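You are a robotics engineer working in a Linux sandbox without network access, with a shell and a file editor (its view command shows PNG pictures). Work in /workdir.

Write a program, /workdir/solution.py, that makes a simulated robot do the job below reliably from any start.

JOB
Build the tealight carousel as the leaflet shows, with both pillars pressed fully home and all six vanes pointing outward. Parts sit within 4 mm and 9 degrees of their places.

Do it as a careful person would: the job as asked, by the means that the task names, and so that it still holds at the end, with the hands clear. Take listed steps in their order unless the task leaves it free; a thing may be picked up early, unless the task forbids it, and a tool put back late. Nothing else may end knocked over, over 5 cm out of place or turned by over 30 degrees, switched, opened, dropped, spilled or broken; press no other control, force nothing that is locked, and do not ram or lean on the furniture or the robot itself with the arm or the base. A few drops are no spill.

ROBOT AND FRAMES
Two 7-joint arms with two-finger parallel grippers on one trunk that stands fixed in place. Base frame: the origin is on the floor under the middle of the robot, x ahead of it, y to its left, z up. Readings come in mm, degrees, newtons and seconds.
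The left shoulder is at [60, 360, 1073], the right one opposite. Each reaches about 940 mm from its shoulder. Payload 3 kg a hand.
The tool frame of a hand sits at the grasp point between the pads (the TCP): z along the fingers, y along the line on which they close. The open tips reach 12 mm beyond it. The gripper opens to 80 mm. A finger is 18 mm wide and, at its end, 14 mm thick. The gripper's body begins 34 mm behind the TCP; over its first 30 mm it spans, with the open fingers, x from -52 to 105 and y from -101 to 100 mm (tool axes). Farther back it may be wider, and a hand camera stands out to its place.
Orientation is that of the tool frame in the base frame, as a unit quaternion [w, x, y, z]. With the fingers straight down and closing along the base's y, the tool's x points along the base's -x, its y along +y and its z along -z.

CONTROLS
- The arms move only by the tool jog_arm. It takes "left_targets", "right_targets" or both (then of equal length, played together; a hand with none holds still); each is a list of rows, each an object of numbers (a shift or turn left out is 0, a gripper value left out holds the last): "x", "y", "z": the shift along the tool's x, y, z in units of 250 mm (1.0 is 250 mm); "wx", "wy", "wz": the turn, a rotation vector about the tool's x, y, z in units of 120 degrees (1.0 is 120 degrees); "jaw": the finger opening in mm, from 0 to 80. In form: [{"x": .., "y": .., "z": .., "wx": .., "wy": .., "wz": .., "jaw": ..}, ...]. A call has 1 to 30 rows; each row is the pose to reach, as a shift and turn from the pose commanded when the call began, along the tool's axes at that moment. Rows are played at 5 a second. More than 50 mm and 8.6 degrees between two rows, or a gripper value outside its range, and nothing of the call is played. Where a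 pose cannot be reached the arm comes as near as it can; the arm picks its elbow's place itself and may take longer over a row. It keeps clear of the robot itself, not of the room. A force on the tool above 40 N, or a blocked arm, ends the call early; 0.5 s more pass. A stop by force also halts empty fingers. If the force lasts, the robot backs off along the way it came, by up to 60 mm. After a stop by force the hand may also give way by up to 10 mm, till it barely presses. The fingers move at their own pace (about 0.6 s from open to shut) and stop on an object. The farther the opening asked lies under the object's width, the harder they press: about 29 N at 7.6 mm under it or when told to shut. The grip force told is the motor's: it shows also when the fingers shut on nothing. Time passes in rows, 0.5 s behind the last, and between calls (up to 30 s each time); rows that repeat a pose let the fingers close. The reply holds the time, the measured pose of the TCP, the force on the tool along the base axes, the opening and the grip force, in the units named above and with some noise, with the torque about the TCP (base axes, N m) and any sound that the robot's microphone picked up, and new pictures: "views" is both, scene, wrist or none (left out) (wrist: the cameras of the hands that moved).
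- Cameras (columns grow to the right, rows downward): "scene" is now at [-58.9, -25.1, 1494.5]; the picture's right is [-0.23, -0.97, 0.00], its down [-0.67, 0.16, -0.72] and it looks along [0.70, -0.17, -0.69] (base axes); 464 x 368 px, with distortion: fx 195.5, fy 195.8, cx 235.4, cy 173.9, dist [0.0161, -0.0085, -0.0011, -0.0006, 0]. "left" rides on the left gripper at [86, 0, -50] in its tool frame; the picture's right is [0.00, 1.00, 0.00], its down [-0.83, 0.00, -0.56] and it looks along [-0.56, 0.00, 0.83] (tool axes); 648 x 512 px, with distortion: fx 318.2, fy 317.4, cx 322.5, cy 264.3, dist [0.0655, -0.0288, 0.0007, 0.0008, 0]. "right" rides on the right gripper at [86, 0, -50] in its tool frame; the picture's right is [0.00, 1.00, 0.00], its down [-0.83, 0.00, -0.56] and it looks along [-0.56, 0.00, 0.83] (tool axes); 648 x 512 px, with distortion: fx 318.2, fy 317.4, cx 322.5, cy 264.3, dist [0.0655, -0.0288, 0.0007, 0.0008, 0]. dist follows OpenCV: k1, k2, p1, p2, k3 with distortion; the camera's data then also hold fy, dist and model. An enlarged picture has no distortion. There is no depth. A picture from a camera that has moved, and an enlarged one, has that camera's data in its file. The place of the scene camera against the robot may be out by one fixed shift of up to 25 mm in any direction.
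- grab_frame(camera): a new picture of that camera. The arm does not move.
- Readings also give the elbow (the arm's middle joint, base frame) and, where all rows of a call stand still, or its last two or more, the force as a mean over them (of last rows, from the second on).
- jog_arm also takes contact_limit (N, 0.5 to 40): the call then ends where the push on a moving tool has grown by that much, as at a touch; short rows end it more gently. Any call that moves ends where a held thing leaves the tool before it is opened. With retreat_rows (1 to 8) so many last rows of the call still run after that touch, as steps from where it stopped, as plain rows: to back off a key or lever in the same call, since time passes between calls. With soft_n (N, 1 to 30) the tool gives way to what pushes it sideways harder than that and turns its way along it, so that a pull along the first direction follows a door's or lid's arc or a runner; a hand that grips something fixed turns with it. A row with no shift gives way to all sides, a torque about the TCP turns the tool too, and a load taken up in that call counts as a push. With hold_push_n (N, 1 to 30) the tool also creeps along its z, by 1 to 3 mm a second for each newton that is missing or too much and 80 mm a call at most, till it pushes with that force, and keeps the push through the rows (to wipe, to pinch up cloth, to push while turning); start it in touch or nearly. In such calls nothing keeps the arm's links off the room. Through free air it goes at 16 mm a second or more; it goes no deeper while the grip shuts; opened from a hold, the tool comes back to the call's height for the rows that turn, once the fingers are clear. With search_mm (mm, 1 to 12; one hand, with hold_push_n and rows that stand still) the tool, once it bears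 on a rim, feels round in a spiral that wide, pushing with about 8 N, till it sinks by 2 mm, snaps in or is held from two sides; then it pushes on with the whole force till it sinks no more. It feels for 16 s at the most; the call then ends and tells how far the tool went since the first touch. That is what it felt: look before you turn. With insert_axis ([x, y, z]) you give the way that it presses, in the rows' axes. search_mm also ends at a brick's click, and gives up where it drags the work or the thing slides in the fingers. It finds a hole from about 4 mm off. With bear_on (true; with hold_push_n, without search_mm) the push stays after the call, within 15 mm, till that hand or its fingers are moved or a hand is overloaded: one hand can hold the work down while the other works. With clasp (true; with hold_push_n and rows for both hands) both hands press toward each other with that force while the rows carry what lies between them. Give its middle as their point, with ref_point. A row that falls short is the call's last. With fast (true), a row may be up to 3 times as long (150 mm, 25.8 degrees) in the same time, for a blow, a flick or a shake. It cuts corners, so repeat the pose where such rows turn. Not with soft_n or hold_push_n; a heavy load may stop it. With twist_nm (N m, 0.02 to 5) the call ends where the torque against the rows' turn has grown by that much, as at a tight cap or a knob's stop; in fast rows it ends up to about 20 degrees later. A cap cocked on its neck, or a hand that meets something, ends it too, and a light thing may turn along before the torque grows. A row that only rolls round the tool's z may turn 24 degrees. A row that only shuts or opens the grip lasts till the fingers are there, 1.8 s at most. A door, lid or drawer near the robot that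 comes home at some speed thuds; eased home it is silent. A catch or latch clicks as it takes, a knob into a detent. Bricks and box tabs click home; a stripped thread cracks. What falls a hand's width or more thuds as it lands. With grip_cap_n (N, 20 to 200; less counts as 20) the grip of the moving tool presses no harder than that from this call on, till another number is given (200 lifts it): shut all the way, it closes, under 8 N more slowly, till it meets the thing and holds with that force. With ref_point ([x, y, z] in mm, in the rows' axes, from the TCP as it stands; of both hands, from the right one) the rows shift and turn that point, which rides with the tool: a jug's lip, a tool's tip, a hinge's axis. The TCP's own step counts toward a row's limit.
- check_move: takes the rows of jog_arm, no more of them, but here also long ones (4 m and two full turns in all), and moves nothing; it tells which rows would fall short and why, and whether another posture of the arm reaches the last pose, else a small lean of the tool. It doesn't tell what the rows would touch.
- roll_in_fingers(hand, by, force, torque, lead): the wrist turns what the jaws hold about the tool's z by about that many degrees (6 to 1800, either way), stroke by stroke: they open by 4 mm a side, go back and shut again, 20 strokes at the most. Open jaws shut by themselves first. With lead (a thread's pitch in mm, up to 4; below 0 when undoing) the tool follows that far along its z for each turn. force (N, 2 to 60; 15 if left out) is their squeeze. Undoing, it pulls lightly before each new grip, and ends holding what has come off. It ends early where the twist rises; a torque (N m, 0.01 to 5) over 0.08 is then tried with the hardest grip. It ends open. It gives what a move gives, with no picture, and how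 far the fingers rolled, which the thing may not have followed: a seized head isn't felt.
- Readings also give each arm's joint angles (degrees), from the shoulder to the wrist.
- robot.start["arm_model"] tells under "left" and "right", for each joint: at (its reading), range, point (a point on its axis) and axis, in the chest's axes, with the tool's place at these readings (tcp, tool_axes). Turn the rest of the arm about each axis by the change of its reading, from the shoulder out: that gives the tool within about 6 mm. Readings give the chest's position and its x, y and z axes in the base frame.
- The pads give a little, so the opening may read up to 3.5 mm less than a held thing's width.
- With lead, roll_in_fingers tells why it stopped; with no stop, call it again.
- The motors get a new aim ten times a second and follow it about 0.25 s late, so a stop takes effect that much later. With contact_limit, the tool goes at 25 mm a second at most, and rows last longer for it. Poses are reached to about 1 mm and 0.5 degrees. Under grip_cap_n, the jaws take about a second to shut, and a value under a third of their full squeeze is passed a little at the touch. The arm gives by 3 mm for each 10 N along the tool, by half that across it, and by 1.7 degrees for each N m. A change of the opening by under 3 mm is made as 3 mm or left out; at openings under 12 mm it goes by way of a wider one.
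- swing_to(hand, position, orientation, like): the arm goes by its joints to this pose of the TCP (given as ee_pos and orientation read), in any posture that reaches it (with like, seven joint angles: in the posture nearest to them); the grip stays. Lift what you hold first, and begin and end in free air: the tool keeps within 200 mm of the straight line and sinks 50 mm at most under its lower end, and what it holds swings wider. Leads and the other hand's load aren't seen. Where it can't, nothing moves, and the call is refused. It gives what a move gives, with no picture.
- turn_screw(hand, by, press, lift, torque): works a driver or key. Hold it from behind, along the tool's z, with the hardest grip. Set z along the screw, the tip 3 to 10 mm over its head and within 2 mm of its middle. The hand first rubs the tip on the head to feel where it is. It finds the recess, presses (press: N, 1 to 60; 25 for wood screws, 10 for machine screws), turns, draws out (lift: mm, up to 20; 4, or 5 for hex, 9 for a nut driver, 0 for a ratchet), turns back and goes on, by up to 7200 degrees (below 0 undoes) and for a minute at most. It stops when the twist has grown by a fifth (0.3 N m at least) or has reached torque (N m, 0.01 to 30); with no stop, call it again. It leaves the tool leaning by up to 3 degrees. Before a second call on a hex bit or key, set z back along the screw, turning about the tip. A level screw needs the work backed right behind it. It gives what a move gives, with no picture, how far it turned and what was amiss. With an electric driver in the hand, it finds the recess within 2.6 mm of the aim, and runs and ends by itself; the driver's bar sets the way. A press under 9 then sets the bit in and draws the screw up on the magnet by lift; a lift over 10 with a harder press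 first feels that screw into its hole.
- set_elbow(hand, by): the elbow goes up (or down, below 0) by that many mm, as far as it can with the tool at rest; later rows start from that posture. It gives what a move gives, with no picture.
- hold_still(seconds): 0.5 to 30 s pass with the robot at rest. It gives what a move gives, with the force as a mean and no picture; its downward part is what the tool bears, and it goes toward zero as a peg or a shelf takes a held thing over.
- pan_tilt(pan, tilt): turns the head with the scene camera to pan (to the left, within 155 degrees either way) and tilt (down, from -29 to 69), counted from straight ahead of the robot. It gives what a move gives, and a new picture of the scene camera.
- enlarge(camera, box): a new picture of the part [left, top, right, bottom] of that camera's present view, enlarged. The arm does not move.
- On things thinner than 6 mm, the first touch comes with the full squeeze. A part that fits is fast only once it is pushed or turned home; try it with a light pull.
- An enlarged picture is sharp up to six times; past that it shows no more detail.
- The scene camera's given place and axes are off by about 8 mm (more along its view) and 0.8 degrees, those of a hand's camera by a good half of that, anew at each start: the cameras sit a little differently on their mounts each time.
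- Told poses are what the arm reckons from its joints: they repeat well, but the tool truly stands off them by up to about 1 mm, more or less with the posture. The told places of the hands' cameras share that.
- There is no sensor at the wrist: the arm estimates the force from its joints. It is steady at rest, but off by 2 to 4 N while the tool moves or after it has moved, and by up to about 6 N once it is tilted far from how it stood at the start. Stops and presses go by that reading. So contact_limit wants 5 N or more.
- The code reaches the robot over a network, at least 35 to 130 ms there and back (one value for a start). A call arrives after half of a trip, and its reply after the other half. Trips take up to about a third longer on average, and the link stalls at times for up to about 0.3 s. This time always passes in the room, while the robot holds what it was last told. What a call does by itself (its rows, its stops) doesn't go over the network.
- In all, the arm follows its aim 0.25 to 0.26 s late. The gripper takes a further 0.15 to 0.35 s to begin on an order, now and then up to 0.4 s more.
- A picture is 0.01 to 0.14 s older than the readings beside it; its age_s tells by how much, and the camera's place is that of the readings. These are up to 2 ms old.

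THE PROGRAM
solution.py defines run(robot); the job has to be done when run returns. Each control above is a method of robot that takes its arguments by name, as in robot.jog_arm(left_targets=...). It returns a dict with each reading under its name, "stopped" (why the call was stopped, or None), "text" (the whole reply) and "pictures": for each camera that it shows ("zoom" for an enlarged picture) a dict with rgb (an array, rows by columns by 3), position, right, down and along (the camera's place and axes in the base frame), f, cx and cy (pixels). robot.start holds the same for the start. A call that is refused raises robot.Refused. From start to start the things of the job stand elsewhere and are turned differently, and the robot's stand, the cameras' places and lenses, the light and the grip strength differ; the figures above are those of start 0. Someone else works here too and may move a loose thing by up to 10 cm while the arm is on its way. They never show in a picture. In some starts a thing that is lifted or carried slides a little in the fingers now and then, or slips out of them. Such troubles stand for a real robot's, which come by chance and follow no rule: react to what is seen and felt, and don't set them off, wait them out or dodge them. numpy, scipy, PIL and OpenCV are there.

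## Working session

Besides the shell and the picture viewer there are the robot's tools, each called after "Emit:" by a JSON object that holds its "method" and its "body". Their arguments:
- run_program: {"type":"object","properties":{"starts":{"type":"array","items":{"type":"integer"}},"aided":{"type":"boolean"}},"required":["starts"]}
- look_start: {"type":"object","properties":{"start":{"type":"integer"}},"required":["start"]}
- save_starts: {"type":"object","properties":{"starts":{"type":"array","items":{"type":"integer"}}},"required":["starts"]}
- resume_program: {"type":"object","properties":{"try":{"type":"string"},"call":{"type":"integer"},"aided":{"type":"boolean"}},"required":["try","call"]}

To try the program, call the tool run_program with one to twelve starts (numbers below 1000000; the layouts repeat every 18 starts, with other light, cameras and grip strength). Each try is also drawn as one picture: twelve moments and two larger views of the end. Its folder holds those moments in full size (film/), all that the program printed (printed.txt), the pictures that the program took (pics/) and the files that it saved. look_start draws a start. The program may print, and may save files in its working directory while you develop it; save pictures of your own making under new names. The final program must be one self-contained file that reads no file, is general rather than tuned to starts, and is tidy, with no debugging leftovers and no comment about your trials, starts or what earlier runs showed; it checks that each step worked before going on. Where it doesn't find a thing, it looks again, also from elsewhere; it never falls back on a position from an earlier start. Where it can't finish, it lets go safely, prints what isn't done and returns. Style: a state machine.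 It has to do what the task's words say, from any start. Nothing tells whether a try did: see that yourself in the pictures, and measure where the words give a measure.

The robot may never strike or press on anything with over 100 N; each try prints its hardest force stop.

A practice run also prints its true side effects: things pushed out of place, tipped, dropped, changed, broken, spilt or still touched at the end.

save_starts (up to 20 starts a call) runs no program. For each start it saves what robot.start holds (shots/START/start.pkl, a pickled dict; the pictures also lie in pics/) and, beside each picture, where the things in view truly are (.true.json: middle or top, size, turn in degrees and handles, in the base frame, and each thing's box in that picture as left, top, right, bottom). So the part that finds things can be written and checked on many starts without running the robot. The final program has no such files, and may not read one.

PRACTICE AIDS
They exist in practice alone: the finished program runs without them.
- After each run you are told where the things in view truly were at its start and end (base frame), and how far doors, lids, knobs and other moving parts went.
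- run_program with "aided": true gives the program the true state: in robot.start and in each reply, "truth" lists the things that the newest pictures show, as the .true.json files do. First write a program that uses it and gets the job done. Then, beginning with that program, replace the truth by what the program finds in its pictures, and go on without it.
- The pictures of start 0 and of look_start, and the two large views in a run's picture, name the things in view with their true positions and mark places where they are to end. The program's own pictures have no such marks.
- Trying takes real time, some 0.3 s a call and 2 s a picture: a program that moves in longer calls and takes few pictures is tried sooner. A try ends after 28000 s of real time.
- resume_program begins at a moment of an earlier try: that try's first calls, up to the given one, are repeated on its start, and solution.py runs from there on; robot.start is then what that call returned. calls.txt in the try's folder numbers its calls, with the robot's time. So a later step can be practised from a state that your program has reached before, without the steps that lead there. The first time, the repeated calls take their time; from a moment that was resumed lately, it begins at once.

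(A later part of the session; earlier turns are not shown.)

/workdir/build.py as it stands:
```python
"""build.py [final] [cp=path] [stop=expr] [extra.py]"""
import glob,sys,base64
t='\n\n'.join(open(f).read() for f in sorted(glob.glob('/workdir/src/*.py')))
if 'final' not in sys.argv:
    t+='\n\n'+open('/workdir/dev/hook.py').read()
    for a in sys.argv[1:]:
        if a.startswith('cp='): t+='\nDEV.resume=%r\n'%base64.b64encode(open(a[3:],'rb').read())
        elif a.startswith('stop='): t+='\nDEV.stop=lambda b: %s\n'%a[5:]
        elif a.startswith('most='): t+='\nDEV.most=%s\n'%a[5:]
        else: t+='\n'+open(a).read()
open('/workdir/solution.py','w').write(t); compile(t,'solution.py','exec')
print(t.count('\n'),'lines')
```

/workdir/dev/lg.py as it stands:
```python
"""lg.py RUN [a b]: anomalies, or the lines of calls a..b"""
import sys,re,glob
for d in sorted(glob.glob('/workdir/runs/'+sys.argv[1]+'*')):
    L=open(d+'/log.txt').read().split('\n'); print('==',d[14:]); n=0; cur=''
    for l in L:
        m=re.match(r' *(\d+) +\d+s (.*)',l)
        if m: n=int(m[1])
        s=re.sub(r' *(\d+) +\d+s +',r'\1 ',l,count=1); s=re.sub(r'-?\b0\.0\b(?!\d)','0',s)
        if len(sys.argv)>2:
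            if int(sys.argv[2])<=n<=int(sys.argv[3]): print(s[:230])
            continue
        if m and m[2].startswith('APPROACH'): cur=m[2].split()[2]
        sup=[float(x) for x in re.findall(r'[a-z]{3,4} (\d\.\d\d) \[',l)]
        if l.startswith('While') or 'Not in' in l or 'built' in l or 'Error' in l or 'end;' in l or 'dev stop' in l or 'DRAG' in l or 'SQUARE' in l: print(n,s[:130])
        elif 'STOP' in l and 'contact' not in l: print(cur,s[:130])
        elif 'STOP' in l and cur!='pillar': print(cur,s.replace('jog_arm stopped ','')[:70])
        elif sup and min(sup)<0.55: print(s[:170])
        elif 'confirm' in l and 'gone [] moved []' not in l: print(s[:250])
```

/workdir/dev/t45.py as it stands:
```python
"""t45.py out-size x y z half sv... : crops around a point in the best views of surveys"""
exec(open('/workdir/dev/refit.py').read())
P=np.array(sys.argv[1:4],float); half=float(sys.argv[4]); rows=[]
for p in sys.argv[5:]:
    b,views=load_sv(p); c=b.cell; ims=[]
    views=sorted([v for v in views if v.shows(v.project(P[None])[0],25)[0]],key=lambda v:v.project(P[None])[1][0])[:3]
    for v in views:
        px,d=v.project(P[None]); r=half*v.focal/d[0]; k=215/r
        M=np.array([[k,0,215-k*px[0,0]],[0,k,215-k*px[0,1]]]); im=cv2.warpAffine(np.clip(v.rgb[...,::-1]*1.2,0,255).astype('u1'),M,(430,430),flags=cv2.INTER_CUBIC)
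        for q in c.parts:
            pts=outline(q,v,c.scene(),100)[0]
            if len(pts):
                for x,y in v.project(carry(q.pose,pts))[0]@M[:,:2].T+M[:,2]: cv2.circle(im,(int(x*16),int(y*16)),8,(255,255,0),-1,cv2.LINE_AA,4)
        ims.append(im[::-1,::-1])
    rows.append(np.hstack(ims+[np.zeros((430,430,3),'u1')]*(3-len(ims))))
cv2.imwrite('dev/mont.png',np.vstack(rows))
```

Emit:
{"method": "resume_program", "body": {"try": "026_start12", "call": 894}}

```text
start 12: the program ran to its end; ended at 1508 s after 80 calls; force stops 0; side effects: none; picture: runs/028_start12/film.png
truly, at the start (base frame, mm): carousel base middle [823.0, -162.0, 755.0], turned -90.0 degrees; scented tealight middle [625.0, -18.0, 748.0], turned -69.0 degrees; scented tealight middle [769.0, -23.0, 748.0], turned -171.0 degrees; scented tealight middle [580.0, 137.0, 748.0], turned -23.0 degrees; scented tealight middle [668.0, -125.0, 748.0], turned -79.0 degrees; finial middle [617.0, -525.0, 753.0], turned 46.0 degrees; fir tree middle [609.0, 41.0, 772.0], turned -90.0 degrees; finial middle [729.0, -297.0, 753.0], turned 176.0 degrees; fir tree middle [777.0, 67.0, 772.0], turned -14.0 degrees; turntable middle [930.0, 140.0, 833.0], turned -100.0 degrees; cross beam middle [589.0, -196.0, 745.0], turned -85.0 degrees; rotor hub middle [662.0, 108.0, 760.0], turned 92.0 degrees; vane middle [620.0, -403.0, 764.0], turned -90.0 degrees; vane middle [672.0, -403.0, 764.0], turned -90.0 degrees; vane middle [724.0, -403.0, 764.0], turned -90.0 degrees; vane middle [571.0, -281.0, 750.0], turned 74.0 degrees
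truly, at the end (base frame, mm): carousel base middle [823.0, -162.0, 755.0], turned -90.0 degrees; scented tealight middle [885.0, -123.0, 772.0], turned -163.0 degrees; scented tealight middle [763.0, -122.0, 772.0], turned -169.0 degrees; scented tealight middle [762.0, -202.0, 772.0], turned -50.0 degrees; scented tealight middle [884.0, -203.0, 772.0], turned -152.0 degrees; finial middle [823.0, -91.0, 915.0], turned -171.0 degrees; fir tree middle [853.0, -161.0, 802.0], turned 133.0 degrees; finial middle [822.0, -234.0, 915.0], turned -170.0 degrees; fir tree middle [793.0, -164.0, 802.0], turned -133.0 degrees; turntable middle [823.0, -162.0, 849.0], turned 93.0 degrees; cross beam middle [822.0, -163.0, 897.0], turned 90.0 degrees; rotor hub middle [822.0, -162.0, 958.0], turned 30.0 degrees; vane middle [766.0, -129.0, 954.0], turned 150.0 degrees; vane middle [766.0, -195.0, 954.0], turned -150.0 degrees; vane middle [823.0, -227.0, 954.0], turned -90.0 degrees; vane middle [879.0, -195.0, 954.0], turned -30.0 degrees
974 The carousel is built.
974 end; real 687 s, cpu 20 s, mishaps 0
```

```bash
cd /workdir && rm -rf runs/024_* && cp -r src /tmp/src_029 && python3 build.py most=8 && df -h /workdir | tail -1
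```

```text
2653 lines
/dev/vda        252G  4.8G   77G   6% /
```

Emit:
{"method": "run_program", "body": {"starts": [19,21,23,25,26,28,31,35,24,30]}}

```text
start 19: the program ran to its end; ended at 723 s after 434 calls; force stops 0; side effects: none; picture: runs/029_start19/film.png
truly, at the start (base frame, mm): carousel base middle [815.0, -242.0, 755.0], turned -92.0 degrees; scented tealight middle [605.0, -87.0, 748.0], turned -11.0 degrees; scented tealight middle [594.0, 126.0, 748.0], turned 168.0 degrees; scented tealight middle [895.0, -99.0, 748.0], turned -179.0 degrees; scented tealight middle [656.0, -326.0, 748.0], turned -99.0 degrees; finial middle [676.0, -194.0, 753.0], turned 128.0 degrees; fir tree middle [715.0, -101.0, 772.0], turned -178.0 degrees; finial middle [728.0, -371.0, 753.0], turned -12.0 degrees; fir tree middle [787.0, 104.0, 772.0], turned 104.0 degrees; turntable middle [851.0, 60.0, 833.0], turned 45.0 degrees; cross beam middle [590.0, -229.0, 745.0], turned -96.0 degrees; rotor hub middle [678.0, 42.0, 760.0], turned 94.0 degrees; vane middle [572.0, -453.0, 746.0], turned -104.0 degrees; vane middle [672.0, -454.0, 764.0], turned -90.0 degrees; vane middle [724.0, -454.0, 764.0], turned -90.0 degrees; vane middle [776.0, -454.0, 764.0], turned -90.0 degrees
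truly, at the end (base frame, mm): carousel base middle [815.0, -242.0, 755.0], turned -92.0 degrees; scented tealight middle [753.0, -279.0, 772.0], turned -15.0 degrees; scented tealight middle [757.0, -199.0, 772.0], turned 144.0 degrees; scented tealight middle [911.0, -86.0, 748.0], turned -177.0 degrees; scented tealight middle [878.0, -204.0, 772.0], turned 34.0 degrees; finial middle [676.0, -194.0, 753.0], turned 128.0 degrees; fir tree middle [715.0, -101.0, 772.0], turned -178.0 degrees; finial middle [728.0, -371.0, 753.0], turned -12.0 degrees; fir tree middle [787.0, 104.0, 772.0], turned 104.0 degrees; turntable middle [851.0, 60.0, 833.0], turned 45.0 degrees; cross beam middle [590.0, -229.0, 745.0], turned -96.0 degrees; rotor hub middle [678.0, 42.0, 760.0], turned 94.0 degrees; vane middle [572.0, -453.0, 746.0], turned -104.0 degrees; vane middle [672.0, -454.0, 764.0], turned -90.0 degrees; vane middle [724.0, -454.0, 764.0], turned -90.0 degrees; vane middle [776.0, -454.0, 764.0], turned -90.0 degrees
40 While in state 'grasp': the right fingers stand at 0.0 mm, not on the tealight.
189 While in state 'single_out': there is no way to get at a tealight.
223 While in state 'single_out': there is no way to get at a tealight.
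259 While in state 'single_out': there is no way to get at a tealight.
293 While in state 'single_out': there is no way to get at a tealight.
330 While in state 'single_out': there is no way to get at a tealight.
365 While in state 'single_out': there is no way to get at a tealight.
400 While in state 'single_out': there is no way to get at a tealight.
434 While in state 'single_out': there is no way to get at a tealight.
434 end; real 744 s, cpu 146 s, mishaps 9

start 21: the program ran to its end; ended at 1393 s after 849 calls; force stops 0; side effects: none; picture: runs/029_start21/film.png
truly, at the start (base frame, mm): carousel base middle [818.0, -257.0, 755.0], turned -86.0 degrees; scented tealight middle [598.0, -118.0, 748.0], turned -86.0 degrees; scented tealight middle [720.0, -114.0, 748.0], turned 5.0 degrees; scented tealight middle [864.0, -108.0, 748.0], turned -105.0 degrees; scented tealight middle [674.0, -202.0, 748.0], turned -94.0 degrees; finial middle [620.0, -378.0, 753.0], turned -106.0 degrees; fir tree middle [740.0, 94.0, 772.0], turned 40.0 degrees; finial middle [683.0, -259.0, 753.0], turned 0.0 degrees; fir tree middle [668.0, 80.0, 772.0], turned -179.0 degrees; turntable middle [843.0, 65.0, 833.0], turned 92.0 degrees; cross beam middle [603.0, -248.0, 745.0], turned -96.0 degrees; rotor hub middle [617.0, -20.0, 760.0], turned -118.0 degrees; vane middle [620.0, -560.0, 750.0], turned -79.0 degrees; vane middle [727.0, -563.0, 750.0], turned -20.0 degrees; vane middle [724.0, -454.0, 764.0], turned -90.0 degrees; vane middle [776.0, -454.0, 764.0], turned -90.0 degrees
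truly, at the end (base frame, mm): carousel base middle [818.0, -257.0, 755.0], turned -87.0 degrees; scented tealight middle [760.0, -301.0, 772.0], turned -119.0 degrees; scented tealight middle [754.0, -222.0, 772.0], turned -22.0 degrees; scented tealight middle [882.0, -294.0, 772.0], turned -136.0 degrees; scented tealight middle [877.0, -213.0, 772.0], turned 18.0 degrees; finial middle [823.0, -329.0, 915.0], turned -101.0 degrees; fir tree middle [848.0, -255.0, 802.0], turned -138.0 degrees; finial middle [814.0, -185.0, 915.0], turned 56.0 degrees; fir tree middle [789.0, -259.0, 802.0], turned 167.0 degrees; turntable middle [819.0, -257.0, 849.0], turned -86.0 degrees; cross beam middle [819.0, -257.0, 897.0], turned -87.0 degrees; rotor hub middle [819.0, -257.0, 958.0], turned -143.0 degrees; vane middle [872.0, -218.0, 954.0], turned 37.0 degrees; vane middle [812.0, -192.0, 954.0], turned 97.0 degrees; vane middle [767.0, -296.0, 954.0], turned -143.0 degrees; vane middle [827.0, -322.0, 954.0], turned -83.0 degrees
849 The carousel is built.
849 end; real 1409 s, cpu 260 s, mishaps 0

start 23: the program ran to its end; ended at 1474 s after 912 calls; force stops 0; side effects: none; picture: runs/029_start23/film.png
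truly, at the start (base frame, mm): carousel base middle [817.0, -201.0, 755.0], turned -88.0 degrees; scented tealight middle [741.0, -37.0, 748.0], turned -118.0 degrees; scented tealight middle [855.0, -63.0, 748.0], turned 6.0 degrees; scented tealight middle [857.0, 133.0, 748.0], turned -86.0 degrees; scented tealight middle [768.0, 145.0, 748.0], turned -15.0 degrees; finial middle [643.0, -253.0, 753.0], turned 122.0 degrees; fir tree middle [564.0, 96.0, 772.0], turned -112.0 degrees; finial middle [651.0, -69.0, 753.0], turned 33.0 degrees; fir tree middle [596.0, 13.0, 772.0], turned -79.0 degrees; turntable middle [865.0, 25.0, 848.0], turned -90.0 degrees; cross beam middle [594.0, -135.0, 745.0], turned -101.0 degrees; rotor hub middle [645.0, 136.0, 760.0], turned 130.0 degrees; vane middle [656.0, -495.0, 750.0], turned 50.0 degrees; vane middle [631.0, -296.0, 750.0], turned 166.0 degrees; vane middle [619.0, -201.0, 750.0], turned 179.0 degrees; vane middle [776.0, -403.0, 764.0], turned -90.0 degrees
truly, at the end (base frame, mm): carousel base middle [817.0, -201.0, 755.0], turned -88.0 degrees; scented tealight middle [876.0, -158.0, 772.0], turned -169.0 degrees; scented tealight middle [755.0, -162.0, 772.0], turned -108.0 degrees; scented tealight middle [757.0, -242.0, 772.0], turned -42.0 degrees; scented tealight middle [879.0, -239.0, 772.0], turned 112.0 degrees; finial middle [816.0, -129.0, 915.0], turned 145.0 degrees; fir tree middle [788.0, -203.0, 802.0], turned 120.0 degrees; finial middle [820.0, -272.0, 915.0], turned 30.0 degrees; fir tree middle [847.0, -199.0, 802.0], turned 117.0 degrees; turntable middle [817.0, -201.0, 849.0], turned 93.0 degrees; cross beam middle [818.0, -200.0, 897.0], turned -88.0 degrees; rotor hub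 middle [818.0, -200.0, 958.0], turned 90.0 degrees; vane middle [818.0, -135.0, 954.0], turned 90.0 degrees; vane middle [761.0, -168.0, 954.0], turned 150.0 degrees; vane middle [818.0, -266.0, 954.0], turned -90.0 degrees; vane middle [761.0, -233.0, 954.0], turned -150.0 degrees
911 The carousel is built.
911 end; real 1438 s, cpu 253 s, mishaps 0

start 25: the program ran to its end; ended at 1703 s after 1045 calls; force stops 0; side effects: none; picture: runs/029_start25/film.png
truly, at the start (base frame, mm): carousel base middle [814.0, -245.0, 755.0], turned -90.0 degrees; scented tealight middle [761.0, -99.0, 748.0], turned -173.0 degrees; scented tealight middle [645.0, -286.0, 748.0], turned 131.0 degrees; scented tealight middle [818.0, 60.0, 748.0], turned -51.0 degrees; scented tealight middle [669.0, -102.0, 748.0], turned -79.0 degrees; finial middle [637.0, -607.0, 753.0], turned 48.0 degrees; fir tree middle [627.0, 123.0, 772.0], turned -30.0 degrees; finial middle [631.0, -362.0, 753.0], turned 157.0 degrees; fir tree middle [716.0, 50.0, 772.0], turned 122.0 degrees; turntable middle [865.0, -25.0, 848.0], turned -90.0 degrees; cross beam middle [580.0, -223.0, 745.0], turned -87.0 degrees; rotor hub middle [609.0, -12.0, 760.0], turned -111.0 degrees; vane middle [620.0, -453.0, 764.0], turned -90.0 degrees; vane middle [672.0, -453.0, 764.0], turned -90.0 degrees; vane middle [724.0, -453.0, 764.0], turned -90.0 degrees; vane middle [774.0, -522.0, 750.0], turned -109.0 degrees
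truly, at the end (base frame, mm): carousel base middle [814.0, -245.0, 755.0], turned -90.0 degrees; scented tealight middle [753.0, -285.0, 772.0], turned 158.0 degrees; scented tealight middle [874.0, -284.0, 772.0], turned 36.0 degrees; scented tealight middle [875.0, -205.0, 772.0], turned -145.0 degrees; scented tealight middle [753.0, -205.0, 772.0], turned -95.0 degrees; finial middle [813.0, -317.0, 915.0], turned -146.0 degrees; fir tree middle [784.0, -247.0, 802.0], turned -29.0 degrees; finial middle [814.0, -173.0, 915.0], turned -172.0 degrees; fir tree middle [843.0, -242.0, 802.0], turned -31.0 degrees; turntable middle [814.0, -245.0, 849.0], turned 94.0 degrees; cross beam middle [814.0, -245.0, 897.0], turned -90.0 degrees; rotor hub middle [814.0, -244.0, 958.0], turned -150.0 degrees; vane middle [813.0, -310.0, 954.0], turned -90.0 degrees; vane middle [757.0, -277.0, 954.0], turned -150.0 degrees; vane middle [870.0, -278.0, 954.0], turned -30.0 degrees; vane middle [870.0, -212.0, 954.0], turned 30.0 degrees
129 While in state 'approach': the tealight is not where it was.
1045 The carousel is built.
1045 end; real 1566 s, cpu 298 s, mishaps 1

start 26: the program ran to its end; ended at 1427 s after 868 calls; force stops 0; side effects: none; picture: runs/029_start26/film.png
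truly, at the start (base frame, mm): carousel base middle [822.0, -254.0, 755.0], turned -92.0 degrees; scented tealight middle [672.0, -302.0, 748.0], turned 174.0 degrees; scented tealight middle [679.0, 78.0, 748.0], turned 25.0 degrees; scented tealight middle [747.0, -105.0, 748.0], turned -122.0 degrees; scented tealight middle [657.0, -201.0, 748.0], turned -90.0 degrees; finial middle [635.0, -106.0, 753.0], turned 0.0 degrees; fir tree middle [785.0, 49.0, 772.0], turned 72.0 degrees; finial middle [735.0, 60.0, 753.0], turned 74.0 degrees; fir tree middle [583.0, 98.0, 772.0], turned -3.0 degrees; turntable middle [865.0, -25.0, 848.0], turned -90.0 degrees; cross beam middle [573.0, -239.0, 745.0], turned 91.0 degrees; rotor hub middle [623.0, -9.0, 760.0], turned -100.0 degrees; vane middle [582.0, -455.0, 757.0], turned 38.0 degrees; vane middle [672.0, -453.0, 764.0], turned -90.0 degrees; vane middle [599.0, -196.0, 746.0], turned 80.0 degrees; vane middle [776.0, -453.0, 764.0], turned -90.0 degrees
truly, at the end (base frame, mm): carousel base middle [822.0, -254.0, 755.0], turned -92.0 degrees; scented tealight middle [760.0, -291.0, 772.0], turned 174.0 degrees; scented tealight middle [762.0, -211.0, 772.0], turned 30.0 degrees; scented tealight middle [881.0, -296.0, 772.0], turned 179.0 degrees; scented tealight middle [885.0, -216.0, 772.0], turned 41.0 degrees; finial middle [820.0, -325.0, 915.0], turned 30.0 degrees; fir tree middle [852.0, -255.0, 802.0], turned -83.0 degrees; finial middle [826.0, -182.0, 915.0], turned 105.0 degrees; fir tree middle [792.0, -252.0, 802.0], turned -152.0 degrees; turntable middle [822.0, -253.0, 849.0], turned 88.0 degrees; cross beam middle [823.0, -253.0, 897.0], turned 88.0 degrees; rotor hub middle [823.0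, -253.0, 958.0], turned -152.0 degrees; vane middle [768.0, -218.0, 954.0], turned 148.0 degrees; vane middle [765.0, -284.0, 955.0], turned -152.0 degrees; vane middle [820.0, -318.0, 954.0], turned -92.0 degrees; vane middle [878.0, -288.0, 954.0], turned -32.0 degrees
868 The carousel is built.
868 end; real 1366 s, cpu 226 s, mishaps 0

start 28: the program ran to its end; ended at 1516 s after 925 calls; force stops 0; side effects: none; picture: runs/029_start28/film.png
truly, at the start (base frame, mm): carousel base middle [800.0, -245.0, 755.0], turned -90.0 degrees; scented tealight middle [835.0, -92.0, 748.0], turned -179.0 degrees; scented tealight middle [610.0, -64.0, 748.0], turned 151.0 degrees; scented tealight middle [732.0, 81.0, 748.0], turned -6.0 degrees; scented tealight middle [594.0, -370.0, 748.0], turned 10.0 degrees; finial middle [773.0, -368.0, 753.0], turned 64.0 degrees; fir tree middle [672.0, -98.0, 772.0], turned 117.0 degrees; finial middle [714.0, -375.0, 753.0], turned 80.0 degrees; fir tree middle [812.0, 47.0, 772.0], turned -4.0 degrees; turntable middle [931.0, 49.0, 845.0], turned 15.0 degrees; cross beam middle [638.0, -236.0, 745.0], turned -101.0 degrees; rotor hub middle [644.0, 71.0, 760.0], turned -20.0 degrees; vane middle [618.0, -572.0, 750.0], turned -119.0 degrees; vane middle [672.0, -453.0, 764.0], turned -90.0 degrees; vane middle [724.0, -453.0, 764.0], turned -90.0 degrees; vane middle [776.0, -453.0, 764.0], turned -90.0 degrees
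truly, at the end (base frame, mm): carousel base middle [800.0, -245.0, 755.0], turned -90.0 degrees; scented tealight middle [739.0, -205.0, 772.0], turned -142.0 degrees; scented tealight middle [861.0, -284.0, 772.0], turned 153.0 degrees; scented tealight middle [862.0, -205.0, 772.0], turned -27.0 degrees; scented tealight middle [740.0, -285.0, 772.0], turned -32.0 degrees; finial middle [801.0, -172.0, 915.0], turned -122.0 degrees; fir tree middle [771.0, -245.0, 802.0], turned 28.0 degrees; finial middle [801.0, -316.0, 915.0], turned 89.0 degrees; fir tree middle [830.0, -244.0, 802.0], turned 162.0 degrees; turntable middle [800.0, -244.0, 849.0], turned 90.0 degrees; cross beam middle [801.0, -244.0, 897.0], turned -90.0 degrees; rotor hub middle [801.0, -244.0, 958.0], turned -28.0 degrees; vane middle [858.0, -275.0, 954.0], turned -28.0 degrees; vane middle [803.0, -309.0, 954.0], turned -88.0 degrees; vane middle [743.0, -213.0, 954.0], turned 152.0 degrees; vane middle [745.0, -278.0, 954.0], turned -148.0 degrees
925 The carousel is built.
925 end; real 1446 s, cpu 274 s, mishaps 0

start 31: the program ran to its end; ended at 1573 s after 975 calls; force stops 0; side effects: none; picture: runs/029_start31/film.png
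truly, at the start (base frame, mm): carousel base middle [818.0, -218.0, 755.0], turned -96.0 degrees; scented tealight middle [598.0, -107.0, 748.0], turned -83.0 degrees; scented tealight middle [794.0, 80.0, 748.0], turned 162.0 degrees; scented tealight middle [670.0, -90.0, 748.0], turned -172.0 degrees; scented tealight middle [657.0, -204.0, 748.0], turned -73.0 degrees; finial middle [683.0, -542.0, 753.0], turned -70.0 degrees; fir tree middle [851.0, -62.0, 772.0], turned 42.0 degrees; finial middle [649.0, -146.0, 753.0], turned -48.0 degrees; fir tree middle [675.0, 43.0, 772.0], turned 128.0 degrees; turntable middle [898.0, 42.0, 845.0], turned 147.0 degrees; cross beam middle [604.0, -240.0, 745.0], turned -88.0 degrees; rotor hub middle [587.0, -17.0, 760.0], turned 72.0 degrees; vane middle [629.0, -326.0, 750.0], turned -171.0 degrees; vane middle [672.0, -454.0, 764.0], turned -90.0 degrees; vane middle [724.0, -454.0, 764.0], turned -90.0 degrees; vane middle [776.0, -454.0, 764.0], turned -90.0 degrees
truly, at the end (base frame, mm): carousel base middle [818.0, -218.0, 755.0], turned -96.0 degrees; scented tealight middle [762.0, -172.0, 772.0], turned -96.0 degrees; scented tealight middle [884.0, -185.0, 772.0], turned -164.0 degrees; scented tealight middle [875.0, -265.0, 772.0], turned 93.0 degrees; scented tealight middle [754.0, -252.0, 772.0], turned -65.0 degrees; finial middle [826.0, -147.0, 915.0], turned -45.0 degrees; fir tree middle [848.0, -219.0, 802.0], turned 172.0 degrees; finial middle [812.0, -290.0, 915.0], turned -24.0 degrees; fir tree middle [789.0, -218.0, 802.0], turned 122.0 degrees; turntable middle [819.0, -219.0, 849.0], turned -91.0 degrees; cross beam middle [819.0, -218.0, 897.0], turned -96.0 degrees; rotor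 hub middle [819.0, -218.0, 958.0], turned 23.0 degrees; vane middle [827.0, -154.0, 954.0], turned 83.0 degrees; vane middle [759.0, -244.0, 954.0], turned -157.0 degrees; vane middle [811.0, -283.0, 954.0], turned -97.0 degrees; vane middle [871.0, -257.0, 954.0], turned -37.0 degrees
119 While in state 'approach': the tealight is not where it was.
637 While in state 'approach': the right arm was held up: stopped in row 9 (right hand): the arm was blocked (forearm on something outside); the commanded pose is now the measured one.
975 The carousel is built.
975 end; real 1504 s, cpu 287 s, mishaps 2

start 35: the program ran to its end; ended at 1408 s after 851 calls; force stops 0; side effects: none; picture: runs/029_start35/film.png
truly, at the start (base frame, mm): carousel base middle [800.0, -245.0, 755.0], turned -90.0 degrees; scented tealight middle [577.0, -72.0, 748.0], turned -80.0 degrees; scented tealight middle [819.0, -106.0, 748.0], turned -96.0 degrees; scented tealight middle [642.0, -243.0, 748.0], turned 169.0 degrees; scented tealight middle [688.0, -109.0, 748.0], turned 175.0 degrees; finial middle [605.0, -9.0, 753.0], turned 164.0 degrees; fir tree middle [888.0, -60.0, 772.0], turned -145.0 degrees; finial middle [721.0, -573.0, 753.0], turned -169.0 degrees; fir tree middle [688.0, 75.0, 772.0], turned 37.0 degrees; turntable middle [790.0, 60.0, 845.0], turned -49.0 degrees; cross beam middle [584.0, -208.0, 745.0], turned -95.0 degrees; rotor hub middle [585.0, 93.0, 760.0], turned 57.0 degrees; vane middle [582.0, -362.0, 750.0], turned 82.0 degrees; vane middle [672.0, -453.0, 764.0], turned -90.0 degrees; vane middle [724.0, -453.0, 764.0], turned -90.0 degrees; vane middle [712.0, -369.0, 750.0], turned 163.0 degrees
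truly, at the end (base frame, mm): carousel base middle [800.0, -245.0, 755.0], turned -90.0 degrees; scented tealight middle [862.0, -205.0, 772.0], turned 136.0 degrees; scented tealight middle [739.0, -206.0, 772.0], turned -95.0 degrees; scented tealight middle [739.0, -284.0, 772.0], turned 144.0 degrees; scented tealight middle [862.0, -285.0, 772.0], turned 101.0 degrees; finial middle [801.0, -317.0, 915.0], turned -156.0 degrees; fir tree middle [830.0, -245.0, 802.0], turned -59.0 degrees; finial middle [801.0, -173.0, 915.0], turned -14.0 degrees; fir tree middle [771.0, -246.0, 802.0], turned 8.0 degrees; turntable middle [800.0, -245.0, 849.0], turned 91.0 degrees; cross beam middle [801.0, -244.0, 897.0], turned -90.0 degrees; rotor hub middle [801.0, -245.0, 958.0], turned 30.0 degrees; vane middle [857.0, -212.0, 954.0], turned 30.0 degrees; vane middle [744.0, -277.0, 955.0], turned -150.0 degrees; vane middle [800.0, -310.0, 954.0], turned -90.0 degrees; vane middle [801.0, -179.0, 954.0], turned 90.0 degrees
851 The carousel is built.
851 end; real 1409 s, cpu 271 s, mishaps 0

start 24: the program ran to its end; ended at 844 s after 541 calls; force stops 0; side effects: none; picture: runs/029_start24/film.png
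truly, at the start (base frame, mm): carousel base middle [811.0, -263.0, 755.0], turned -91.0 degrees; scented tealight middle [668.0, -266.0, 748.0], turned -57.0 degrees; scented tealight middle [599.0, 112.0, 748.0], turned 157.0 degrees; scented tealight middle [646.0, -78.0, 748.0], turned -17.0 degrees; scented tealight middle [650.0, -195.0, 748.0], turned -76.0 degrees; finial middle [737.0, -104.0, 753.0], turned -166.0 degrees; fir tree middle [909.0, 101.0, 772.0], turned 63.0 degrees; finial middle [562.0, -49.0, 753.0], turned 53.0 degrees; fir tree middle [748.0, 69.0, 772.0], turned 39.0 degrees; turntable middle [859.0, -107.0, 833.0], turned 131.0 degrees; cross beam middle [595.0, -241.0, 745.0], turned -88.0 degrees; rotor hub middle [611.0, 34.0, 760.0], turned -174.0 degrees; vane middle [620.0, -453.0, 764.0], turned -90.0 degrees; vane middle [671.0, -509.0, 750.0], turned -103.0 degrees; vane middle [724.0, -453.0, 764.0], turned -90.0 degrees; vane middle [636.0, -367.0, 750.0], turned -30.0 degrees
truly, at the end (base frame, mm): carousel base middle [811.0, -263.0, 755.0], turned -91.0 degrees; scented tealight middle [873.0, -224.0, 772.0], turned -55.0 degrees; scented tealight middle [751.0, -222.0, 772.0], turned 123.0 degrees; scented tealight middle [871.0, -304.0, 772.0], turned -107.0 degrees; scented tealight middle [749.0, -301.0, 772.0], turned -77.0 degrees; finial middle [737.0, -104.0, 753.0], turned -166.0 degrees; fir tree middle [864.0, 119.0, 752.0], turned 94.0 degrees; finial middle [562.0, -49.0, 753.0], turned 53.0 degrees; fir tree middle [841.0, -264.0, 802.0], turned -138.0 degrees; turntable middle [812.0, -263.0, 849.0], turned 89.0 degrees; cross beam middle [595.0, -241.0, 745.0], turned -88.0 degrees; rotor hub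 middle [611.0, 34.0, 760.0], turned -174.0 degrees; vane middle [620.0, -453.0, 764.0], turned -90.0 degrees; vane middle [671.0, -509.0, 750.0], turned -103.0 degrees; vane middle [724.0, -453.0, 764.0], turned -90.0 degrees; vane middle [636.0, -367.0, 750.0], turned -30.0 degrees
220 While in state 'grasp': the tree didn't lie in the fingers as it should.
305 While in state 'single_out': there is no way to get at a tree.
340 While in state 'single_out': there is no way to get at a tree.
371 While in state 'single_out': there is no way to get at a tree.
406 While in state 'single_out': there is no way to get at a tree.
440 While in state 'single_out': there is no way to get at a tree.
474 While in state 'single_out': there is no way to get at a tree.
508 While in state 'single_out': there is no way to get at a tree.
541 While in state 'single_out': there is no way to get at a tree.
541 end; real 826 s, cpu 158 s, mishaps 9

start 30: the program ran to its end; ended at 1574 s after 973 calls; force stops 0; side effects: none; picture: runs/029_start30/film.png
truly, at the start (base frame, mm): carousel base middle [823.0, -163.0, 755.0], turned -91.0 degrees; scented tealight middle [625.0, -18.0, 748.0], turned -69.0 degrees; scented tealight middle [769.0, -23.0, 748.0], turned -171.0 degrees; scented tealight middle [580.0, 137.0, 748.0], turned -23.0 degrees; scented tealight middle [668.0, -125.0, 748.0], turned -79.0 degrees; finial middle [616.0, -525.0, 753.0], turned 46.0 degrees; fir tree middle [609.0, 40.0, 772.0], turned -90.0 degrees; finial middle [729.0, -297.0, 753.0], turned 176.0 degrees; fir tree middle [777.0, 67.0, 772.0], turned -14.0 degrees; turntable middle [930.0, 140.0, 833.0], turned -100.0 degrees; cross beam middle [589.0, -196.0,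 745.0], turned -85.0 degrees; rotor hub middle [662.0, 107.0, 760.0], turned 92.0 degrees; vane middle [620.0, -404.0, 764.0], turned -90.0 degrees; vane middle [672.0, -404.0, 764.0], turned -90.0 degrees; vane middle [724.0, -404.0, 764.0], turned -90.0 degrees; vane middle [571.0, -281.0, 750.0], turned 74.0 degrees
truly, at the end (base frame, mm): carousel base middle [823.0, -163.0, 755.0], turned -91.0 degrees; scented tealight middle [762.0, -202.0, 772.0], turned -74.0 degrees; scented tealight middle [763.0, -123.0, 772.0], turned 167.0 degrees; scented tealight middle [884.0, -123.0, 772.0], turned -104.0 degrees; scented tealight middle [884.0, -203.0, 772.0], turned -147.0 degrees; finial middle [825.0, -90.0, 915.0], turned -170.0 degrees; fir tree middle [853.0, -161.0, 802.0], turned 121.0 degrees; finial middle [824.0, -234.0, 915.0], turned -152.0 degrees; fir tree middle [794.0, -164.0, 802.0], turned -143.0 degrees; turntable middle [824.0, -162.0, 849.0], turned 92.0 degrees; cross beam middle [824.0, -162.0, 897.0], turned 90.0 degrees; rotor hub middle [824.0, -162.0, 958.0], turned 32.0 degrees; vane middle [766.0, -132.0, 954.0], turned 152.0 degrees; vane middle [827.0, -228.0, 954.0], turned -88.0 degrees; vane middle [769.0, -197.0, 954.0], turned -148.0 degrees; vane middle [882.0, -192.0, 954.0], turned -28.0 degrees
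973 The carousel is built.
973 end; real 1520 s, cpu 267 s, mishaps 0
```

```bash
cd /workdir && python3 dev/lg.py 029_start19 30 200 | grep -v "sag\|LEG\|mend" | cut -c1-200 | grep -v " m0[01]" | head -30;  python3 dev/lg.py 029_start24 200 310 | grep -v "sag\|LEG\|mend" | cut -c1-200 | head -24; python3 dev/lg.py 029_start31 625 680 | cut -c1-220 | head -20; ls runs/029_start19/*.pkl | grep -v "/m0"; python3 dev/t45.py 911 -86 750 130 runs/029_start19/sv223.pkl
```

```text
== 029_start19
31 parts 20 seated 1 top 739.6 [794.9 -25.3 739.6]
31 APPROACH right tealight cost 6.4 at [891.3 -104.2 762.7] tilt 35 w 38.0 skew [-11.5 0 0] part tilt 2
While in state 'grasp': the right fingers stand at 0 mm, not on the tealight.
40 RECOVER 
42 SURVEY 
78 confirm: gone [('tealight', '[894.5 -99.7 740.7]')] moved []
78 search tealight colour 0.97 edges 0.82 doubt 0.00 [911.3 -86.3 739.7] tilt 2
78 parts 20 seated 1 top 739.6 [794.9 -25.3 739.6]
78 APPROACH right tealight cost 0.6 at [593.4 126.2 760.0] tilt 1 w 38.0 skew [0 0 0] part tilt 1
86 slide right off [-1.2 0.5 -0.4 0 -0.2 0.1] F [-1.6 1.5 0.9] [0.8 1.6 2.2]
88 slide right off [0.6 -0.5 0.7 0 0 0] F [-0.4 0.8 1.2] [-0.2 1.2 0.5]
90 INSERT right cost 0.3 opening 36.8
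97 POSTURE left off [-3.1 -0.1 4.0 0.2 -2.4 -1.2 0.8]
108 slide right off [0.2 0.2 0.9 -0.4 -0.1 -0.2] F [1.4 2.1 1.3] [-1.4 -0.2 3.5]
113 APPROACH right tealight cost 1.4 at [658.6 -325.5 759.5] tilt 20 w 38.0 skew [0 0 0] part tilt 1
122 INSERT right cost 1.0 opening 36.8
140 slide right off [0.5 0.4 2.0 0 -0.1 0.1] F [-1.9 0.2 3.5] [1.3 -0.6 7.4]
145 APPROACH right tealight cost 0.6 at [604.8 -87.6 759.9] tilt 1 w 38.0 skew [0 0 0] part tilt 1
157 INSERT right cost 0.3 opening 36.8
184 slide right off [0.3 0.4 1.2 0 0.2 -0.2] F [-0.4 1.0 0.9] [-1.4 0.4 5.5]
While in state 'single_out': there is no way to get at a tealight.
189 RECOVER 
189 SURVEY 
== 029_start24
202 m027 base 0.83 [-0.2 0.1 0 0 0 -0.1] | turn 0.96 [-0.2 -0.8 0 -0.4 -0.3 -0.1] misfit [0.1 0 0.3] drift [0.5 -0.2 0]
202 APPROACH left tree cost 16.0 at [904.3 100.9 782.2] tilt 42 w 21.0 skew [39.0 0 0] part tilt 0
212 m028 tree 0.87 [-0.7 -0.1 0.3 -1.1 0.3 0.1] drift 
217 m029 tree 0.46 [0.4 0.3 0.4 -9.1 2.0 0] drift 
218 STOP jog_arm stopped in row 12 (left hand): contact
218 slide left off [0.8 0.2 0.9 0.1 0 0.1] F [0 1.7 -0.1] [1.7 0.6 1.7]
While in state 'grasp': the tree didn't lie in the fingers as it should.
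220 RECOVER 
220 SURVEY 
257 confirm: gone [('tree', '[923.9 109.1 744.2]')] moved []
257 search tree colour 0.47 edges 0.87 doubt 0.12 [894.2 128.7 757.4] tilt 102
257 parts 20 seated 6 top 740.0 [795.7 -25.1 740.0]
257 APPROACH right tree cost 2.6 at [746.6 70.7 780.6] tilt 25 w 21.0 skew [10.6 0 0] part tilt 1
264 m030 tree 0.92 [-1.4 1.2 0.1 0 -0.4 0.3] drift 
267 slide right off [0.1 -0.3 -1.7 -0.1 0.1 0.1] F [0 0.2 2.7] [0.9 -0.1 -0.5]
269 m031 tree 0.86 [0.4 -0.6 0.8 -3.4 -0.4 -0.1] drift 
269 INSERT right cost 0.5 opening 20.0
280 m032 turn 0.94 [-0.1 -0.1 0.1 -0.1 0 0] | tree 0.77 [-0.5 0 0.3 0 0.4 0] misfit [1.9 30.8 0.6] drift [0 0 -0.1]
284 m033 turn 0.88 [-0.1 0 0 0 0 0] | tree 0.74 [0 0 0 0 0 0] misfit [0.5 9.9 0.2] drift [0 0 -0.1]
285 slide right off [0.2 -0.6 1.0 0 0.1 0.3] F [0.2 -0.1 0.4] [0.3 0.5 1.4]
290 m034 turn 0.93 [0 0.1 0 0.4 -1.3 0.4] | tree 0.86 [-0.4 0.2 0 0 -1.6 0.1] misfit [0.3 0.7 0.4] drift [-0.1 0 -0.1]
290 SPIN 
298 m035 turn 0.89 [0.1 0 0 0 0 0] drift 
== 029_start31
626 m088 turn 0.87 [0 0 0 0.1 0 -0.2] | hub 0.89 [0 0 0 0 0 -0.1] misfit [0.6 19.9 0] drift [-0.8 0.7 0.8]
627 slide right off [0.7 0.2 1.3 0.1 0 -0.1] F [-0.3 -0.2 0.2] [-0.2 -0.1 2.9]
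632 m089 turn 0.85 [0.1 0 0 -0.1 0.1 -0.3] | hub 0.93 [-0.4 0 0.6 -0.1 0.3 0] misfit [0.2 0.6 0.2] drift [-0.6 0.9 0.9]
632 APPROACH right vane cost 11.2 at [905.4 -549.8 755.2] tilt 37 w 12.8 skew [-9.7 0 0.6] part tilt 83
636 LEG right 10 apart 16 [8.4 45.6 5.1 51.8 -3.4 82.9 -26.0] [-3.7 55.1 3.0 63.2 -10.6 42.5 -98.3] off [-4.1 0.2 6.5 -0.1 -6.8 1.0 2.6] [-1.1 -1.2 1.9 0.1 0.2 0.2]
637 TEXT jog_arm the right forearm leant on something, up to 14 N
637 STOP jog_arm stopped in row 9 (right hand): the arm was blocked (forearm on something outside)
637 LEG right 9 apart 39 [-7.8 55.3 9.5 63.1 -17.4 43.5 -95.7] [-14.6 63.5 1.0 73.8 -17.1 5.9 -163.4] off [-7.5 1.1 8.8 -2.3 -24.2 3.2 16.4] [-0.5 1.5 -0.6 0 -0.1 -0.3]
While in state 'approach': the right arm was held up: stopped in row 9 (right hand): the arm was blocked (forearm on something outside); the commanded pose is now the measured one.
637 RECOVER 
637 SURVEY 
638 TEXT jog_arm the right forearm leant on something, up to 11 N
639 TEXT jog_arm the right forearm leant on something, up to 14 N
640 TEXT hold_still the right forearm leant on something, up to 12 N
642 TEXT jog_arm the right forearm leant on something, up to 13 N
650 LEG left 5 apart 29 [36.2 12.4 -18.4 106.3 4.3 62.0 14.7] [31.8 24.2 3.2 88.3 -1.4 67.5 38.4] off [15.0 0.7 -18.3 -0.3 8.3 0.5 -4.8] [0.4 0.1 1.0 -0.1 0.1 0.1]
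655 LEG left 12 apart 36 [17.8 30.3 12.3 81.2 -11.3 63.4 -50.0] [18.1 34.9 2.5 75.1 -10.9 57.6 -143.6] off [-13.2 1.8 19.0 -0.8 -13.4 2.3 6.4] [0 -0.5 1.1 0.2 -0.1 0.1]
665 LEG right 10 apart 36 [-1.5 29.8 -10.8 81.6 5.7 68.9 -14.1] [-2.1 28.4 -1.9 81.8 0.9 69.8 68.4] off [15.4 1.9 -20.2 -0.7 10.6 1.4 -5.8] [0.2 -1.3 -0.3 0 0.3 -0.1]
670 LEG right 10 apart 38 [-2.7 35.8 10.9 70.3 -7.0 74.4 -1.8] [11.0 41.8 1.6 59.9 -1.1 78.3 -71.7] off [-12.1 2.0 20.7 -0.8 -14.0 1.4 5.9] [0.1 0.2 0.7 0.3 0.1 -0.2]
runs/029_start19/cp031.pkl
runs/029_start19/cp078.pkl
runs/029_start19/cp113.pkl
runs/029_start19/cp145.pkl
runs/029_start19/cp189.pkl
runs/029_start19/cp223.pkl
runs/029_start19/cp259.pkl
runs/029_start19/cp293.pkl
runs/029_start19/cp330.pkl
runs/029_start19/cp365.pkl
runs/029_start19/cp400.pkl
runs/029_start19/cp434.pkl
runs/029_start19/legs.pkl
runs/029_start19/sv031.pkl
runs/029_start19/sv078.pkl
runs/029_start19/sv223.pkl
runs/029_start19/sv259.pkl
runs/029_start19/sv293.pkl
runs/029_start19/sv330.pkl
runs/029_start19/sv365.pkl
runs/029_start19/sv400.pkl
runs/029_start19/sv434.pkl
runs/029_start19/swings.pkl
```

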